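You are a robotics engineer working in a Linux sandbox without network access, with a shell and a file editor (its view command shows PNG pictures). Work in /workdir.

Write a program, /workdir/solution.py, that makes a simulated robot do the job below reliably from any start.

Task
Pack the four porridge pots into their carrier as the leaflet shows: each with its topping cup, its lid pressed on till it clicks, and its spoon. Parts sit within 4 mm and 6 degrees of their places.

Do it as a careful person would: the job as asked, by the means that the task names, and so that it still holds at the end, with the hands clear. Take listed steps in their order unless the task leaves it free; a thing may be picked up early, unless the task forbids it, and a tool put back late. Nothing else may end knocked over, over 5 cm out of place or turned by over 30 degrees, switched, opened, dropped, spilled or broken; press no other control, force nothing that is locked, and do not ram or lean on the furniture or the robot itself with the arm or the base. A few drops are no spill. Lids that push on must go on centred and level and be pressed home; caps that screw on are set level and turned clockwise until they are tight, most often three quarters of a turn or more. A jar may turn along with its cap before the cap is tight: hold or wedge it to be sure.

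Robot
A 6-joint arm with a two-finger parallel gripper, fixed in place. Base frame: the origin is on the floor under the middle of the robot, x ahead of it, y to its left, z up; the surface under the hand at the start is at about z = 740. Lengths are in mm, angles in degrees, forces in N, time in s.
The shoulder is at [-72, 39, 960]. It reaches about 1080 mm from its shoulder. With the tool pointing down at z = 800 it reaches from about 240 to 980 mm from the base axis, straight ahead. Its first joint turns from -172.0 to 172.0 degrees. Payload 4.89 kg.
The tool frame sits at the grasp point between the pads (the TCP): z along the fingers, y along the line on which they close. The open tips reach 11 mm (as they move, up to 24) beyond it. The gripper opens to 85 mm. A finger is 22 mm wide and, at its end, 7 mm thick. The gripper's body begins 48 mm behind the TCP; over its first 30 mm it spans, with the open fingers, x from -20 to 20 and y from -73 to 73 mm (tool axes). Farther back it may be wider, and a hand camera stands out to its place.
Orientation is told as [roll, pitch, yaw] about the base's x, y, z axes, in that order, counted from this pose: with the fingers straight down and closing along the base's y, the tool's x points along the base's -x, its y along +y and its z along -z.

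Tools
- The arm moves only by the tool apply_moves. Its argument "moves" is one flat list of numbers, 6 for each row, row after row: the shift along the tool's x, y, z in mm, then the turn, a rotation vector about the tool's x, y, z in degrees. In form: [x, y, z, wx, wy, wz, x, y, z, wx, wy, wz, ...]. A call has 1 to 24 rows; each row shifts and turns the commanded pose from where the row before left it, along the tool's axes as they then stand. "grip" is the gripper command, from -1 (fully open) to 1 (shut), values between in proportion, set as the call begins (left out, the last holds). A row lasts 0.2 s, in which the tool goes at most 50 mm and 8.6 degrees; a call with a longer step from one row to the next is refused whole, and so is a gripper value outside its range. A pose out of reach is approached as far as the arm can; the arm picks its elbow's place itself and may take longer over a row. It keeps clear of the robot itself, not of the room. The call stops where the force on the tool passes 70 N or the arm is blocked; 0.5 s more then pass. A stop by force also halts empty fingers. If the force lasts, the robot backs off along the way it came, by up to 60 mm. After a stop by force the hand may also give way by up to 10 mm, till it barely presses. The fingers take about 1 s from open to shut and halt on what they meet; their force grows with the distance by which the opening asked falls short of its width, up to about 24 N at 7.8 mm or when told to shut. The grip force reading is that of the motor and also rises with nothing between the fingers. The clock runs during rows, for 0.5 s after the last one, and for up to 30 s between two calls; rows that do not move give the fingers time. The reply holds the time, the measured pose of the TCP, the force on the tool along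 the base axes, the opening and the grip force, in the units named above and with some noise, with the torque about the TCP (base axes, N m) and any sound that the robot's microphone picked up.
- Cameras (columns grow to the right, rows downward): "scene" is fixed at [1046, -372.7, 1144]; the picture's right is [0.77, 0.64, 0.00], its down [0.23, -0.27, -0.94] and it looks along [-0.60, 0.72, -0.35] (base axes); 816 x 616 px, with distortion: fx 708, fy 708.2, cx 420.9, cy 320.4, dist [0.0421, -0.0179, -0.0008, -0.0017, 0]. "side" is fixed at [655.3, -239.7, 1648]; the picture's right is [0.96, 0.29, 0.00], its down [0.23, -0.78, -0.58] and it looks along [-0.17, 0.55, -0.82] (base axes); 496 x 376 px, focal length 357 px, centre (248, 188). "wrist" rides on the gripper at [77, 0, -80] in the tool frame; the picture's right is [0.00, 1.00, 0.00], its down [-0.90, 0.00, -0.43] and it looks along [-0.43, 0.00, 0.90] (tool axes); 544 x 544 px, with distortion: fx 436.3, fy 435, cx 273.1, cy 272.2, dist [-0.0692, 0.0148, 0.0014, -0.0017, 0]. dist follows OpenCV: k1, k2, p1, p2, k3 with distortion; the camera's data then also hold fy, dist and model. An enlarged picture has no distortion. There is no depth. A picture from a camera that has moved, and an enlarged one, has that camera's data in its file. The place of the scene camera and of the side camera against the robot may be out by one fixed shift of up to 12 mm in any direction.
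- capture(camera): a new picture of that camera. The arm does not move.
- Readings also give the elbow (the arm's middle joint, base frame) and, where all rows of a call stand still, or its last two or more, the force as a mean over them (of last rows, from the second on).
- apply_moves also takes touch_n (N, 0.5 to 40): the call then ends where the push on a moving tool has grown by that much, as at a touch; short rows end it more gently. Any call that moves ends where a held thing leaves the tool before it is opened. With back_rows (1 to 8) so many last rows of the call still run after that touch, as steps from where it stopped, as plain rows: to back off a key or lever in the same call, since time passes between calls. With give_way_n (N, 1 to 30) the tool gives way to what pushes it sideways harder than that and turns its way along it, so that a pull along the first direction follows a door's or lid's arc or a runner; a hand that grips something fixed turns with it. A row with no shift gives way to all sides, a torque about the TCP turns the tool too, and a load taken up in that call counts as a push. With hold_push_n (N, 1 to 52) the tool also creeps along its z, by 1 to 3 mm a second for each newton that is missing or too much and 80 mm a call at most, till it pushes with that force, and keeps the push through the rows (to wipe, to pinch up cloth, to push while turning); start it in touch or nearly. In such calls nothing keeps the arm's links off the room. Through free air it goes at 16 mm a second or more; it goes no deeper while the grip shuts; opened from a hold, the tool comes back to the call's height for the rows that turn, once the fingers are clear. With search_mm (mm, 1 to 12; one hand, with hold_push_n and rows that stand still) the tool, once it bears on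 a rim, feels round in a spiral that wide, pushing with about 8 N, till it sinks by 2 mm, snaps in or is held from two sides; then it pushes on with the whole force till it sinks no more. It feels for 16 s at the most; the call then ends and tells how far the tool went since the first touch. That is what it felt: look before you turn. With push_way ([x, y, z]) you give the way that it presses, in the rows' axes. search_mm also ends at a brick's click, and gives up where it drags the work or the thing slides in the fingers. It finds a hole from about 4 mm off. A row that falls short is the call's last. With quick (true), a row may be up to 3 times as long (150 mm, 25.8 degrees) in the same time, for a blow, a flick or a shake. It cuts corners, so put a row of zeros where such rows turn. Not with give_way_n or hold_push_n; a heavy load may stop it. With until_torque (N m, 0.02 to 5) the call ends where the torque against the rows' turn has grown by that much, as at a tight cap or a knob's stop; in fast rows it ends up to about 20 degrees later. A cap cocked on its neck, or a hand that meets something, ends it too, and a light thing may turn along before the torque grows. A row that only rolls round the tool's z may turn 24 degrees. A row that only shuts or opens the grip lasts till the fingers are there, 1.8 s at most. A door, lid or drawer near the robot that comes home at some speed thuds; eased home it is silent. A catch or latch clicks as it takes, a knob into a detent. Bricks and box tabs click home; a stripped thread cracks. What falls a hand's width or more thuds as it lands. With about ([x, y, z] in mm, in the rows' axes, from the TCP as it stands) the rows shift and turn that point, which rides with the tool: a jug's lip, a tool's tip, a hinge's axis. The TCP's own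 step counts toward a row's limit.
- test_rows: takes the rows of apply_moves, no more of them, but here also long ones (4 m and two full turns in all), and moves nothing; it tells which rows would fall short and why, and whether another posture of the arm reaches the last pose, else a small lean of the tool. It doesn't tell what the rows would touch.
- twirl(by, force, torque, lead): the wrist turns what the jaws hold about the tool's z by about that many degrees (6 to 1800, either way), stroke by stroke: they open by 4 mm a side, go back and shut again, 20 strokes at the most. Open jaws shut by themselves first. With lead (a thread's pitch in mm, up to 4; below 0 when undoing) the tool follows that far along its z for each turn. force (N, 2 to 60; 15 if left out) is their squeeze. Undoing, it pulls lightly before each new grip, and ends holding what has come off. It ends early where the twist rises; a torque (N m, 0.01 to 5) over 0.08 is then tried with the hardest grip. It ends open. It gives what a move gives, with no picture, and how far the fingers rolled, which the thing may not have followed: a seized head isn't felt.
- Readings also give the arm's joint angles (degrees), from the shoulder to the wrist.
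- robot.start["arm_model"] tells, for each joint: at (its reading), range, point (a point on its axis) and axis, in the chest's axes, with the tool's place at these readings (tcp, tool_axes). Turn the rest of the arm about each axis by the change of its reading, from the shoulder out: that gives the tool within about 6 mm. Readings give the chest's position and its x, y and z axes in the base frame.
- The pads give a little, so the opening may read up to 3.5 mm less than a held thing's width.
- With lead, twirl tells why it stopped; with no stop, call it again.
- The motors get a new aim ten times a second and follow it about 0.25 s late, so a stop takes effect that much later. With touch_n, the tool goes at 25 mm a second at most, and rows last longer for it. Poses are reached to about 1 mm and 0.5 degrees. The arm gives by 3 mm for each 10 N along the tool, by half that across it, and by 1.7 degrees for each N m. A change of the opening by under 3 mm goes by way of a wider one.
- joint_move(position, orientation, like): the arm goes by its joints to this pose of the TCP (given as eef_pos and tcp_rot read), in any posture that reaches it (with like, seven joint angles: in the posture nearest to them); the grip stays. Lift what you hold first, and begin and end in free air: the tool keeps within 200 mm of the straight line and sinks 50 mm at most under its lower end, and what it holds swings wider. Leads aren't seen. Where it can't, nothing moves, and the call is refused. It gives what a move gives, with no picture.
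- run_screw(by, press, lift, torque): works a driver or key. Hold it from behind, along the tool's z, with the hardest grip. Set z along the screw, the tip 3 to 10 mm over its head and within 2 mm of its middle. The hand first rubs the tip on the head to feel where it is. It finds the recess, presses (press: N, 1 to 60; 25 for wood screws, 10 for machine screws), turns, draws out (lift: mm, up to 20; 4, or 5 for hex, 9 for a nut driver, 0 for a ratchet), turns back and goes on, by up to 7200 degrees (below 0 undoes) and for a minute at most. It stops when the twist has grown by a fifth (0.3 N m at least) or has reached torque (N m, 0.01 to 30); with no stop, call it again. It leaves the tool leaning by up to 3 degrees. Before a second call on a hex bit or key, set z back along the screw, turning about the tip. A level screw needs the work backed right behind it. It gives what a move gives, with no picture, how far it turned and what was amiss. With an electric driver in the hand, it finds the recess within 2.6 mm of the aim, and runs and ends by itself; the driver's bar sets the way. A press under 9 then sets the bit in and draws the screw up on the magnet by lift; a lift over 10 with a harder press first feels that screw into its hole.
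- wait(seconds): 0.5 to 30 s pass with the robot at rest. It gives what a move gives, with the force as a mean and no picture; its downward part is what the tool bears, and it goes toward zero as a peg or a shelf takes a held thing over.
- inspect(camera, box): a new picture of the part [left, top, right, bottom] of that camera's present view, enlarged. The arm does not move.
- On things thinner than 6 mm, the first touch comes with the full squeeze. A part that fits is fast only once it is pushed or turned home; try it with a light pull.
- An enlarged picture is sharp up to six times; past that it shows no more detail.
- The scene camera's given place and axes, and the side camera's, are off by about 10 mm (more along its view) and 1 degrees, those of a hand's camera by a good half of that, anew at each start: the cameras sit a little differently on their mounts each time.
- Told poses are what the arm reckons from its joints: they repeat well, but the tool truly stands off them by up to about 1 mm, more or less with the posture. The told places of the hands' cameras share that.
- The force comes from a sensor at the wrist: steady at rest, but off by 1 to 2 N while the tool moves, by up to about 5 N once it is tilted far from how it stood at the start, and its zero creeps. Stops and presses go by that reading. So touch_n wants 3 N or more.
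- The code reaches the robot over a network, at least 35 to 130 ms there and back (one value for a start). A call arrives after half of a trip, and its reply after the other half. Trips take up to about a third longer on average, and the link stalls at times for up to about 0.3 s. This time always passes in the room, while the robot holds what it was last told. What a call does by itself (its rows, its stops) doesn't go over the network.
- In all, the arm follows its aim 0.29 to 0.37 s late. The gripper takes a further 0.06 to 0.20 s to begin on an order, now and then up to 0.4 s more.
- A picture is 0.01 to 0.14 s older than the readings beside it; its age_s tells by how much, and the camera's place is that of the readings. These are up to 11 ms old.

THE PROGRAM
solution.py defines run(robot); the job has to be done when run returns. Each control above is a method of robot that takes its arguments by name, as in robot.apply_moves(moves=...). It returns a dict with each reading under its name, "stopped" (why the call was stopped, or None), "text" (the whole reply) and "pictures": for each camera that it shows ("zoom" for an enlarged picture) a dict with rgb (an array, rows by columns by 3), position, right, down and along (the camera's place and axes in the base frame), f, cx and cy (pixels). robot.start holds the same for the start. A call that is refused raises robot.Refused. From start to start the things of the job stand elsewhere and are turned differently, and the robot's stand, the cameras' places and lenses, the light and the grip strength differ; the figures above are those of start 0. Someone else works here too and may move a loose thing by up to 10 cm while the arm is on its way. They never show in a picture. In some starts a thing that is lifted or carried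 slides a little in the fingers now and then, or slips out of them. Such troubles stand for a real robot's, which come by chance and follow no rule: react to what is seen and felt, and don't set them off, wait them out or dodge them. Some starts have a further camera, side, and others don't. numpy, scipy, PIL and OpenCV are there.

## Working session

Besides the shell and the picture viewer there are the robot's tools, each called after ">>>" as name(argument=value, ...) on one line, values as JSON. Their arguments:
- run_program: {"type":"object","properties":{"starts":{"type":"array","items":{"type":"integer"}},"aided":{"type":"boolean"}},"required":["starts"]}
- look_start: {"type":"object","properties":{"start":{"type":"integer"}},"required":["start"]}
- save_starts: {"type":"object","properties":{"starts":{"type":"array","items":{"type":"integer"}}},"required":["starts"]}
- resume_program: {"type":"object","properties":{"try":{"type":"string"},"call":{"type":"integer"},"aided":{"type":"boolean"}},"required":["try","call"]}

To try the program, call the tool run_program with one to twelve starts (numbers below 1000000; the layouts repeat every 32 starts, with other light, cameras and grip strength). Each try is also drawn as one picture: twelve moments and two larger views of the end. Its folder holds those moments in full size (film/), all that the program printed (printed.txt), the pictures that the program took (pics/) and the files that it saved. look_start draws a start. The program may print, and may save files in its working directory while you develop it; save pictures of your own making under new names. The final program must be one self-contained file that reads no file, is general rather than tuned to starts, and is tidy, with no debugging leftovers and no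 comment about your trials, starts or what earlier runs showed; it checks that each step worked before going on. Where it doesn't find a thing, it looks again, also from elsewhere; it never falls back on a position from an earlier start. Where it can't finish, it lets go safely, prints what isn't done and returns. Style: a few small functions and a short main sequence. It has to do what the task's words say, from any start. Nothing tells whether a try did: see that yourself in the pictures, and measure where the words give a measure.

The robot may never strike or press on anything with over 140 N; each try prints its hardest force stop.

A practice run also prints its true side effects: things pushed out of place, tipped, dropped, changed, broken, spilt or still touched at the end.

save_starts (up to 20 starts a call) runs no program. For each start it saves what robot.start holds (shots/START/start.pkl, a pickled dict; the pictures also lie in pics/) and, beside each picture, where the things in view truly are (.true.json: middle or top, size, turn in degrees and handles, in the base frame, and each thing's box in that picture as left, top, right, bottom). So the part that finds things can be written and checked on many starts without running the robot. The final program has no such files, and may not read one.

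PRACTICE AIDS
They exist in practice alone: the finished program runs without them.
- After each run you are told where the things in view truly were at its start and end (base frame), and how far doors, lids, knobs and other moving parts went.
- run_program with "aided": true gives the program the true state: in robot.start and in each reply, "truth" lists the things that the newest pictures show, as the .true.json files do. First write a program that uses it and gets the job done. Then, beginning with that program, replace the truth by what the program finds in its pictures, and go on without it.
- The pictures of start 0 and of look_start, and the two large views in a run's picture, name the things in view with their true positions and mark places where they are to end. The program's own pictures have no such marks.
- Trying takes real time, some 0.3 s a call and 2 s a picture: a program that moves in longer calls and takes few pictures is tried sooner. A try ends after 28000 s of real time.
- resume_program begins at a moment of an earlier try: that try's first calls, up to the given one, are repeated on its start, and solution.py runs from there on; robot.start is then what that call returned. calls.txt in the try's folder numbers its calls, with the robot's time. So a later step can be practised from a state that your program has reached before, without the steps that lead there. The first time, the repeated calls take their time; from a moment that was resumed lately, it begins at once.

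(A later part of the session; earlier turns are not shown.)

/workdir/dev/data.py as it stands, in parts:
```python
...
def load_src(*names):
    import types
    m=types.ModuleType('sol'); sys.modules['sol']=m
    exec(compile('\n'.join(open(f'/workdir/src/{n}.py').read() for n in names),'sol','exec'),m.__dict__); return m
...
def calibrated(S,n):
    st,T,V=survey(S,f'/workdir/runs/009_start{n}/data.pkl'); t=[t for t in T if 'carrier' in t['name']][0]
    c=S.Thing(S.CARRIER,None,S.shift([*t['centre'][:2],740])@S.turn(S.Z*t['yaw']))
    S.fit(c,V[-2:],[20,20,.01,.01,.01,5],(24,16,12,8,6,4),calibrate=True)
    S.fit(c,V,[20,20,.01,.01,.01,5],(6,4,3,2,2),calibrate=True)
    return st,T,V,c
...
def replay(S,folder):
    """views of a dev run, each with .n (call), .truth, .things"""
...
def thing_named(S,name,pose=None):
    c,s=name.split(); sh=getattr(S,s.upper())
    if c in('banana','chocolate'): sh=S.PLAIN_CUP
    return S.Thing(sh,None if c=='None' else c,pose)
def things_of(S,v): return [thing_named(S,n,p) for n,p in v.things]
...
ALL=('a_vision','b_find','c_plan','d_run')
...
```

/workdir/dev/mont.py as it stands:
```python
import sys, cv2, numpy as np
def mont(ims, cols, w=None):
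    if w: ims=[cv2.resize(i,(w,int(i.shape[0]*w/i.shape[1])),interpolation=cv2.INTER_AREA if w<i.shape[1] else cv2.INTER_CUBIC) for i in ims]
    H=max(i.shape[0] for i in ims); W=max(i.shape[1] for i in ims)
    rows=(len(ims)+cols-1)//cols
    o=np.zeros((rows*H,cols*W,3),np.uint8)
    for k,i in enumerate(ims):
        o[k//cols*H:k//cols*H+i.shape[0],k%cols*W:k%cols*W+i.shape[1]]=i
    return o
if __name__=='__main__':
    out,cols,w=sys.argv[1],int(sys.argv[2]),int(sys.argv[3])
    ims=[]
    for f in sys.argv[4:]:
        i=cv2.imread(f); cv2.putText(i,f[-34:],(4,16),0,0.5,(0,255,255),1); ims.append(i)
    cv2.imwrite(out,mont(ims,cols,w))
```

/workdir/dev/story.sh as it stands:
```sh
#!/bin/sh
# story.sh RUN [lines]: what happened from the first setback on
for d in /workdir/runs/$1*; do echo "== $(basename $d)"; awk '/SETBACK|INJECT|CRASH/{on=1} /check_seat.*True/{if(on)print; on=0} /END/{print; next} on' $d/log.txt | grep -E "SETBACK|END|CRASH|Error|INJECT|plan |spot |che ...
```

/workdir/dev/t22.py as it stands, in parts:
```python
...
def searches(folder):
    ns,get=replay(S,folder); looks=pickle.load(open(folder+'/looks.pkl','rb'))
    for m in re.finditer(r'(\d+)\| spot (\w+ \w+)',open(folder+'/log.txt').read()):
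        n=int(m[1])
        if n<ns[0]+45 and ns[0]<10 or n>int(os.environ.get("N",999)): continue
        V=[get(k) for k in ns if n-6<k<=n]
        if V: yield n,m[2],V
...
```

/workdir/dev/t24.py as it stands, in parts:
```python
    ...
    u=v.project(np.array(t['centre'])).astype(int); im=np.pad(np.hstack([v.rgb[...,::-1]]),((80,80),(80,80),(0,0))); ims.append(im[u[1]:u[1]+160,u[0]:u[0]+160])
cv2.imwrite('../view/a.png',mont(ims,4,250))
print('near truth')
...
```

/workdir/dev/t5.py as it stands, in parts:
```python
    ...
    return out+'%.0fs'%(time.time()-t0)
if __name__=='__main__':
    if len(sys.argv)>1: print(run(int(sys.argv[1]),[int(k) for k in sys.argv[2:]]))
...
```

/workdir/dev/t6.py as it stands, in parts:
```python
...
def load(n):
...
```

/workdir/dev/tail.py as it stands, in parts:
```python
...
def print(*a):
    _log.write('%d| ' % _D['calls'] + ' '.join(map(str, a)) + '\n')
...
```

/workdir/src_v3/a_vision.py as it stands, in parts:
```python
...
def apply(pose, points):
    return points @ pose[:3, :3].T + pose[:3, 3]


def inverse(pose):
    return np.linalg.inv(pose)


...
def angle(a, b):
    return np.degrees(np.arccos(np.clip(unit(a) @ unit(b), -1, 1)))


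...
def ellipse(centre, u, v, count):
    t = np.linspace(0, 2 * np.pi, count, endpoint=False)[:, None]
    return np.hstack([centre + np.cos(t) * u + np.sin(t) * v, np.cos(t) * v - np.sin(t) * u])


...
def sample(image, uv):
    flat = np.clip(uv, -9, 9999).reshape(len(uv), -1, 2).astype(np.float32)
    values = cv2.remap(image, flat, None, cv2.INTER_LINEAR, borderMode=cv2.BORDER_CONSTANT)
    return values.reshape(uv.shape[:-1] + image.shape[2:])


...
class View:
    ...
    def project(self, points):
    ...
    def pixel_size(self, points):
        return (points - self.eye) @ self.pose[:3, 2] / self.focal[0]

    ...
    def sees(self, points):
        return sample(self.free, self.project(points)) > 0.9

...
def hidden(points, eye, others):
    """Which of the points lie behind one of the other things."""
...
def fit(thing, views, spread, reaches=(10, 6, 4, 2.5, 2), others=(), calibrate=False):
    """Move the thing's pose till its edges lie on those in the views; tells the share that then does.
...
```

```bash
cd /workdir; sh dev/story.sh 025 110
```

```text
== 025_start23
57| INJECT red pot [507.1 644. 798.1]
66| spot red pot sure [408.8 645.7 792.6] tilt 0 ERR [1.8 0.7 0.6] tilt 0/0
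68| plan red pot z 57 lean 0 w 57 slant 0/0 st 633/686 to carrier tilt 0
83| check_seat red pot True off [0.4 0.6 0.2] tilt 0.4
108| INJECT green pot [472.7 554.4 791.7]
117| spot green pot sure [365.1 637.3 777.7] tilt 88 ERR [ 1.1 0.3 -0.3] tilt 88/88
119| plan green pot z 44 lean 90 w 52 slant 20/2 st 687/735 to None tilt 88
139| spot green pot sure [840.6 320.4 777.7] tilt 88 ERR [ 1.6 0.4 -0.3] tilt 88/88
139| plan green pot z 61 lean 35 w 57 slant 53/35 st 766/608 to carrier tilt 0
154| check_seat green pot True off [-0.4 -0.3 0.3] tilt 0.3
186| INJECT hazelnut cup [483.5 546.2 836.3]
195| spot hazelnut cup sure [461.6 470.1 754.4] tilt 1 ERR [0.6 0.1 0.4] tilt 1/0
197| plan hazelnut cup z 17 lean 12 w 52 slant 11/12 st 456/640 to pot tilt 0
211| check_seat hazelnut cup True off [ 0.2 -0. 0.1] tilt 0.3
220| INJECT chocolate cup [673. 312.4 788.3]
229| spot chocolate cup sure [754.3 266.4 765.7] tilt 5 ERR [-0.7 0.4 1.7] tilt 5/0
231| plan chocolate cup z 17 lean 12 w 52 slant 8/12 st 626/636 to pot tilt 1
246| check_seat chocolate cup True off [ 0.8 -0.1 -0.7] tilt 0.4
270| INJECT banana cup [668.7 471.5 862.7]
279| spot banana cup sure [584.3 410.6 762.8] tilt 69 ERR [ 1.3 -0.4 -0.2] tilt 69/69
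281| plan banana cup z 21 lean 45 w 52 slant 31/45 st 641/334 to None tilt 0
302| spot banana cup sure [400.5 499.8 754.4] tilt 1 ERR [ 1.5 -0.2 0.4] tilt 1/0
302| plan banana cup z 17 lean 12 w 52 slant 12/12 st 466/662 to pot tilt 0
317| check_seat banana cup True off [ 0.2 -0.6 0.5] tilt 0.1
342| INJECT yellow lid [713.1 451.4 867.5]
351| spot yellow lid sure [758.5 384.3 760.2] tilt 1 ERR [0.5 0.3 0.2] tilt 1/0
353| plan yellow lid z 1 lean 12 w 58 slant 12/12 st 637/642 to pot tilt 1
368| check_seat yellow lid True off [-0. -0.4 0.1] tilt 0.1
377| INJECT green lid [705.2 508.3 869.2]
386| spot green lid sure [768.8 487. 756.6] tilt 14 ERR [ 0.8 -0. -0.4] tilt 14/14
388| plan green lid z 1 lean 12 w 58 slant 6/12 st 776/717 to pot tilt 0
404| check_seat green lid True off [ 0.2 -0.3 -0. ] tilt 0.2
412| INJECT blue lid [653.6 411. 867.5]
421| spot blue lid sure [731.4 399.7 759.9] tilt 1 ERR [ 111.4 -133.3 -81.1] tilt 1/0
423| plan blue lid z 1 lean 12 w 58 slant 13/12 st 711/726 to pot tilt 0
438| check_seat blue lid True off [ 0.5 -0.5 -0. ] tilt 1.3
501| END packed 16
== 025_start24
37| INJECT red pot [433.7 427.9 791.6]
46| spot red pot sure [408.1 599.2 768. ] tilt 87 ERR [1.1 0.2 0. ] tilt 87/88
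48| plan red pot z 61 lean 35 w 57 slant 53/35 st 747/340 to carrier tilt 0
63| check_seat red pot True off [-0.9 -0.4 0.1] tilt 0.4
88| INJECT green pot [296.5 625. 769.8]
97| spot green pot sure [334.5 643.2 768.2] tilt 87 ERR [1.5 0.2 0.2] tilt 87/88
99| plan green pot z 61 lean 35 w 57 slant 52/35 st 529/341 to carrier tilt 0
115| check_seat green pot True off [-0.7 0.5 0.3] tilt 0.4
162| INJECT hazelnut cup [450.5 419.3 855.8]
171| spot hazelnut cup UNSURE [406.6 517. 756.3] tilt 7 ERR [-0.4 1. 2.3] tilt 7/0
191| spot hazelnut cup UNSURE [406.7 517.1 756.5] tilt 8 ERR [-0.3 1.1 2.5] tilt 8/0
193| plan hazelnut cup z 17 lean 12 w 52 slant 4/12 st 531/500 to pot tilt 0
209| check_seat hazelnut cup True off [-0.3 -0.9 -0.1] tilt 1.7
217| INJECT chocolate cup [368.5 419.8 863. ]
226| spot chocolate cup UNSURE [304.9 465.3 820.8] tilt 18 ERR [-129.1 86.3 -13.2] tilt 18/0
246| spot chocolate cup UNSURE [301.8 458.7 755.7] tilt 6 ERR [-132.2 79.7 -78.3] tilt 6/0
248| plan chocolate cup NO STEP
248| !! chocolate cup can't be reached
254| spot chocolate cup UNSURE [300.7 457.8 820.9] tilt 14 ERR [-133.3 78.8 -13.1] tilt 14/0
274| spot chocolate cup sure [301.4 461.9 824.1] tilt 0 ERR [-132.6 82.9 -9.9] tilt 0/0
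276| plan chocolate cup NO STEP
276| !! chocolate cup can't be reached
282| spot chocolate cup False
302| spot chocolate cup UNSURE [1007.7 245.9 760.7] tilt 25 ERR [ 444.7 -330.1 6.7] tilt 25/0
304| plan chocolate cup z 21 lean 45 w 52 slant 21/45 st 788/521 to None tilt 0
312| spot chocolate cup False
332| spot chocolate cup False
332| !! chocolate cup wasn't found
332| plan raspberry cup z 17 lean 12 w 52 slant 9/12 st 705/370 to pot tilt 0
348| check_seat raspberry cup True off [ 0.4 0.3 -0.2] tilt 0.1
357| INJECT banana cup [454.6 583.7 761.5]
366| spot banana cup sure [559.7 577.9 754.6] tilt 2 ERR [ 1.7 -0.1 0.6] tilt 2/0
368| plan banana cup z 17 lean 12 w 52 slant 10/12 st 703/491 to pot tilt 0
384| check_seat banana cup True off [-0.2 0.1 0.9] tilt 0.4
406| !! chocolate cup can't be reached
412| spot chocolate cup False
432| spot chocolate cup False
432| !! chocolate cup wasn't found
432| spot chocolate cup False
452| spot chocolate cup UNSURE [1013.5 241.6 760.3] tilt 23 ERR [ 494.5 -276.4 6.3] tilt 23/180
454| plan chocolate cup z 21 lean 45 w 52 slant 23/45 st 783/703 to None tilt 0
464| spot chocolate cup False
484| spot chocolate cup False
484| !! chocolate cup wasn't found
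484| spot chocolate cup False
504| spot chocolate cup UNSURE [1008.5 245.8 760.6] tilt 24 ERR [ 489.5 -272.2 6.6] tilt 24/180
506| plan chocolate cup z 21 lean 60 w 52 slant 36/60 st 739/737 to None tilt 0
516| spot chocolate cup False
536| spot chocolate cup False
536| !! chocolate cup wasn't found
536| plan red lid z 0 lean 0 w 58 slant 1/0 st 728/440 to pot tilt 0
552| check_seat red lid True off [-0.2 -0. 0.2] tilt 0.6
561| INJECT green lid [330.7 442.5 866.3]
570| spot green lid sure [413.4 488.9 768.8] tilt 52 ERR [ 1.4 0.9 -0.2] tilt 52/128
572| plan green lid z 1 lean 12 w 58 slant 41/12 st 689/386 to pot tilt 0
585| lower False off [-0. 0.3 18.2]
591| lower False off [-0.2 0.3 17.8]
597| lower False off [ 1.1 0.5 18.2]
603| lower False off [-1.2 0.1 17.8]
609| lower False off [-0.1 1.4 18. ]
615| lower False off [-0.1 -1.2 17.9]
615| !! green lid didn't go in
629| spot green lid sure [412.9 489. 769.2] tilt 53 ERR [0.9 1. 0.2] tilt 53/129
631| plan green lid z 1 lean 24 w 58 slant 37/24 st 661/353 to pot tilt 0
644| lower False off [-0. 0. 17.3]
650| lower False off [ 0.2 -0.2 18.1]
656| lower False off [ 1.6 -0.5 18.4]
662| lower False off [-1.1 -0.1 18.1]
668| lower False off [ 0. 1.2 18.1]
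674| lower False off [-0. -1.1 18.2]
674| !! green lid didn't go in
688| spot green lid sure [412.6 489.5 768.7] tilt 52 ERR [ 1.6 0.5 -0.3] tilt 52/129
690| plan green lid z 1 lean 12 w 58 slant 43/12 st 696/468 to pot tilt 0
704| lower False off [ 0. 0.3 18. ]
710| lower False off [ 0.2 -0.4 17.8]
716| lower False off [ 0.3 0.3 17.9]
722| lower False off [-1.4 0. 18.2]
728| lower False off [-0.4 1.1 17.7]
734| lower False off [ 0.5 -1.5 18.4]
734| !! green lid didn't go in
743| plan blue lid z 0 lean 0 w 58 slant 0/0 st 597/438 to pot tilt 0
752| INJECT blue lid [246.7 494.7 874.6]
761| spot blue lid sure [331.8 445. 853.6] tilt 12 ERR [-100.2 65. 12.6] tilt 12/0
763| plan blue lid z 1 lean 12 w 58 slant 4/12 st 450/483 to pot tilt 0
778| check_seat blue lid True off [0.7 1. 0.3] tilt 0.3
821| !! green lid didn't go in
835| spot green lid sure [414.6 489.3 768.4] tilt 50 ERR [ 1.6 0.3 -0.6] tilt 50/131
837| plan green lid z 1 lean 24 w 58 slant 34/24 st 650/493 to pot tilt 0
852| lower False off [ 0.6 0.3 17.4]
858| lower False off [ 0.4 0.2 17.4]
864| lower False off [ 1.4 -0.7 17.3]
870| lower False off [-0.7 0.1 17.7]
876| lower False off [ 0.2 0.7 17.9]
882| lower False off [-0.2 -0.9 17.9]
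882| !! green lid didn't go in
897| spot green lid sure [414.4 489.1 768.2] tilt 49 ERR [ 1.4 0.1 -0.8] tilt 49/130
899| plan green lid z 6 lean 12 w 58 slant 39/12 st 681/391 to pot tilt 0
912| lower False off [ 0.1 0.1 17.9]
918| lower False off [ 0.1 -0.7 18.1]
924| lower False off [ 1.8 0.3 18.1]
930| lower False off [-1.6 0.2 17.9]
936| lower False off [-0.2 1.1 18. ]
942| lower False off [ 0.2 -1.3 17.8]
942| !! green lid didn't go in
956| spot green lid sure [413.1 490.2 768.1] tilt 49 ERR [ 1.1 0.2 -0.9] tilt 49/131
958| plan green lid z 6 lean 12 w 58 slant 40/12 st 686/471 to pot tilt 0
973| lower False off [-0. 0.2 17.7]
979| lower False off [-0.1 -0. 17.5]
985| lower False off [ 1.2 -0.1 17.5]
991| lower False off [-1.5 -0. 17.6]
```

```bash
cd /workdir/dev; cat > crops.py <<'E'
"""crops.py run first last x y z [half]: crops around a place in the looks between two calls"""
from data import *
S=load_src(*ALL)
def crops(folder,a,b,place,half=50,most=8):
    ns,get=replay(S,'/workdir/runs/'+folder); out=[]
    for n in ns:
        if a<=n<=b:
            v=get(n)
            if v.sees(np.array([place]))[0]:
                u=v.project(place).astype(int); h=int(half/v.pixel_size(place)); im=np.pad(v.rgb[...,::-1],((h,h),(h,h),(0,0)))
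                im=cv2.resize(im[u[1]:u[1]+2*h,u[0]:u[0]+2*h],(330,330),interpolation=cv2.INTER_CUBIC); cv2.putText(im,str(n),(3,16),0,.5,(255,255,255)); out.append(im)
    return out[:most]
if __name__=='__main__':
    a=sys.argv; cv2.imwrite('../view/a.png',mont(crops(a[1],int(a[2]),int(a[3]),np.array(a[4:7],float),*map(int,a[7:])),4,330))
E
python3 - <<'E'
from crops import *
ims=crops('025_start24',218,302,np.array([519.,518,754]),50,4)+crops('025_start24',218,302,np.array([301.,462,824]),50,4)+crops('025_start24',562,578,np.array([412.,488,769]),50,4)
cv2.imwrite('../view/a.png',mont(ims,4,330))
E
```

```text
(no output)
```

View /workdir/view/a.png

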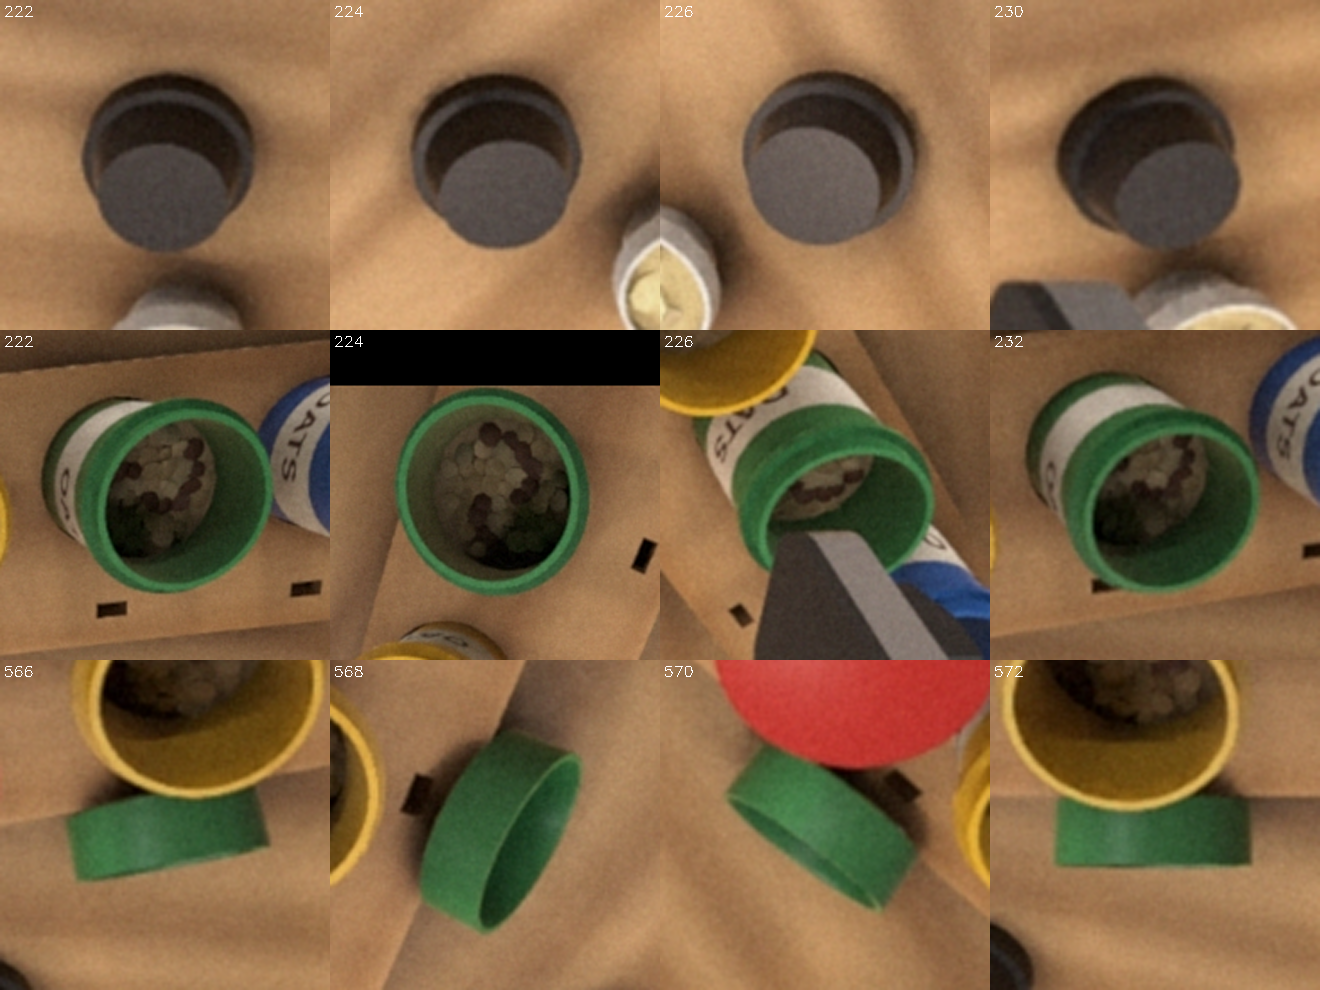

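```bash
cd /workdir/dev; cat > t25.py <<'E'
from crops import *
import re
np.set_printoptions(suppress=True,precision=3,linewidth=200)
Z,X,Y=S.Z,S.X,S.Y
def measure(lid,v,others):
    eye=S.apply(S.inverse(lid.pose),v.eye); z=19.3*(eye[2]>0); el=abs(90-S.angle(eye-Z*z,Z))
    P=S.apply(lid.pose,np.vstack([S.ellipse(Z*z,X*r,Y*r,32)[:,:3] for r in (14,20,25.5)]))
    ok=v.sees(P); 
    if ok.sum()<30: return None
    ok&=~S.hidden(P,v.eye,others)
    if ok.sum()<30: return None
    t=S.sample(v.tones,v.project(P[ok])).mean(1)
    A=np.c_[P[ok]-P[ok].mean(0),np.ones(ok.sum())]; r=t-A@np.linalg.lstsq(A,t,rcond=None)[0]
    return z>0,el,np.linalg.norm(eye),t.std(),r.std(),np.abs(t-np.median(t)).mean()
if __name__=='__main__':
    ns,get=replay(S,'/workdir/runs/025_start24')
    for n in ns:
        if 566<=n<=578 or 625<=n<=636:
            v=get(n); w=get([k for k in ns if k>=(572 if n<600 else 631)][0]); T=things_of(S,w); lid=[t for t in T if str(t)=='green lid'][0]
            m=measure(lid,v,[t for t in T if t is not lid]); print(n,m and np.array(m))
    R=[]
    for f in sorted(glob.glob('/workdir/runs/02[45]*')+glob.glob('/workdir/runs/019*')+glob.glob('/workdir/runs/018_start[0346]')):
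        ns,get=replay(S,f); looks=pickle.load(open(f+'/looks.pkl','rb')); first=[l for l in looks if len(l['things'])>17][0]
        T=[thing_named(S,*t) for t in first['things']]
        for l in looks:
            if l['n']<first['n']:
                v=get(l['n'])
                for lid in T:
                    if lid.shape is S.LID and (m:=measure(lid,v,[t for t in T if t is not lid])): R.append((*m,'rygb'.index(lid.colour[0])))
    R=np.array(R); print(len(R)); 
    for c in range(4): print(c,np.percentile(R[R[:,-1]==c][:,3:6],[50,90,99,100],axis=0).T.ravel())
E
python3 t25.py
```

```text
566 [  1.      1.869 370.493   0.088   0.069   0.07 ]
568 [  1.     15.067 332.063   0.169   0.089   0.143]
570 [  1.      6.418 385.678   0.111   0.089   0.09 ]
572 [  1.      1.255 376.54    0.076   0.058   0.058]
574 [  1.     53.189 191.063   0.191   0.172   0.159]
576 [  1.     35.33  120.365   0.214   0.201   0.164]
625 [  1.     11.813 332.623   0.154   0.062   0.127]
627 [  1.     23.401 332.986   0.2     0.136   0.16 ]
629 [  1.     19.863 333.661   0.169   0.088   0.139]
631 [  1.      0.566 376.617   0.063   0.054   0.047]
633 [  1.     40.811 187.969   0.164   0.163   0.134]
635 [  1.     22.879 118.14    0.191   0.126   0.147]
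269
0 [0.093 0.138 0.244 0.255 0.055 0.078 0.114 0.144 0.079 0.117 0.198 0.22 ]
1 [0.065 0.112 0.153 0.168 0.041 0.066 0.101 0.106 0.052 0.084 0.121 0.141]
2 [0.089 0.145 0.19  0.194 0.053 0.093 0.14  0.142 0.068 0.104 0.149 0.15 ]
3 [0.086 0.127 0.19  0.208 0.048 0.073 0.104 0.109 0.067 0.109 0.161 0.165]
```

```bash
cd /workdir/dev; python3 - <<'E'
from crops import *
ims=[]
for f in ('024_start15','024_start16','025_start23'):
    looks=pickle.load(open('/workdir/runs/'+f+'/looks.pkl','rb')); first=[l for l in looks if len(l['things'])>17][0]
    for n,p in first['things']:
        if 'lid' in n: ims+=crops(f,0,first['n']-1,p[:3,3]+[0,0,10],45,9)[-1:]
ims+=crops('025_start24',574,576,np.array([412.,488,769]),45,4)+crops('025_start24',633,635,np.array([412.,488,769]),45,4)
cv2.imwrite('../view/a.png',mont(ims,4,280))
E
```

```text
(no output)
```

View /workdir/view/a.png

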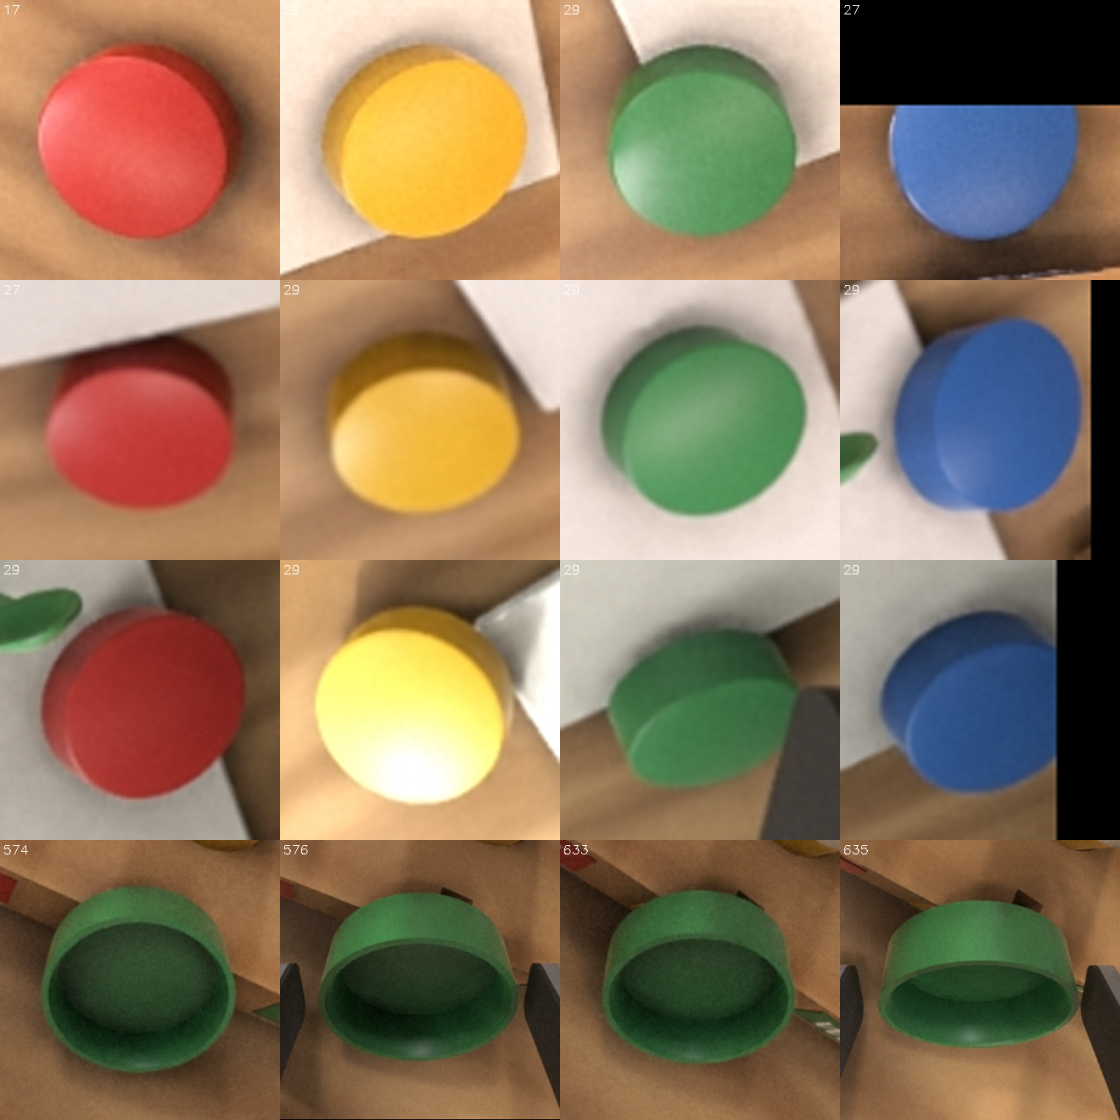

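```bash
cd /workdir/dev; cat > t25.py <<'E'
from crops import *
import re
np.set_printoptions(suppress=True,precision=3,linewidth=200)
Z,X,Y=S.Z,S.X,S.Y
def measure(lid,v,others):
    eye=S.apply(S.inverse(lid.pose),v.eye); z=19.3*(eye[2]>0); el=abs(90-S.angle(eye-Z*z,Z))
    P=S.apply(lid.pose,np.array([S.ellipse(Z*z,X*r,Y*r,48)[:,:3] for r in (28.2,25.5,22.8)]))
    ok=v.sees(P[0])
    if ok.sum()<16: return None
    ok&=~S.hidden(P[0],v.eye,others)
    if ok.sum()<16: return None
    t=S.sample(v.tones,v.project(P[:,ok])).max(-1)
    return z>0,el,np.linalg.norm(eye),np.median(t[0]-t[1]),np.mean(np.maximum(t[0]-t[1],0))
if __name__=='__main__':
    R=[]
    for f in sorted(glob.glob('/workdir/runs/02[45]*')+glob.glob('/workdir/runs/019*')+glob.glob('/workdir/runs/020*')):
        ns,get=replay(S,f); looks=pickle.load(open(f+'/looks.pkl','rb')); L=open(f+'/log.txt').read()
        for m in re.finditer(r'(\d+)\| (examine|spot) (\w+ lid)',L):
            n=int(m[1])
            if n>700: continue
            T=things_of(S,get([k for k in ns if k>n][0])); lid=[t for t in T if str(t)==m[3]]
            if not lid: continue
            lid=lid[0]
            for k in [k for k in ns if n-(1 if m[2]=='examine' else 6)<k<=n]:
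                v=get(k)
                if m[2]=='examine':
                    lid=[t for t in things_of(S,v) if str(t)==m[3]][0]; S.fit(lid,[v],S.LOOSE,S.WIDE,[t for t in T if str(t)!=m[3]])
                r=measure(lid,v,[t for t in T if str(t)!=m[3]])
                if r:
                    bad='025_start24' in f and m[3]=='green lid' and n>562
                    if bad: print(k,m[2],np.array(r))
                    else: R.append((*r,m[2]=='examine'))
    R=np.array(R); print(len(R)); 
    for c in range(2): print(c,(R[:,-1]==c).sum(),np.percentile(R[R[:,-1]==c][:,3:5],[0,50,90,99,100],axis=0).T.ravel())
E
python3 t25.py
```

```text
566 spot [  1.      1.869 370.493   0.011   0.026]
568 spot [  1.     15.067 332.063   0.137   0.181]
570 spot [  1.      6.418 385.678   0.058   0.074]
574 examine [  1.     53.502 189.499   0.386   0.336]
576 examine [  1.     35.479 119.281   0.185   0.205]
625 spot [  1.     11.813 332.623   0.115   0.147]
627 spot [  1.     23.401 332.986   0.112   0.163]
629 spot [  1.     19.863 333.661   0.14    0.151]
633 examine [  1.     42.211 187.05    0.299   0.279]
635 examine [  1.     24.076 117.067   0.168   0.154]
684 spot [  1.     12.329 333.132   0.134   0.161]
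686 spot [  1.     23.807 334.401   0.116   0.177]
688 spot [  1.     20.474 335.014   0.156   0.188]
693 examine [  1.     77.641 188.861   0.426   0.442]
695 examine [  1.     59.074 122.98    0.196   0.283]
172
0 94 [-0.106 -0.046 -0.015  0.001  0.018  0.     0.     0.006  0.018  0.018]
1 78 [-0.043 -0.01   0.002  0.015  0.017  0.     0.006  0.018  0.027  0.03 ]
```

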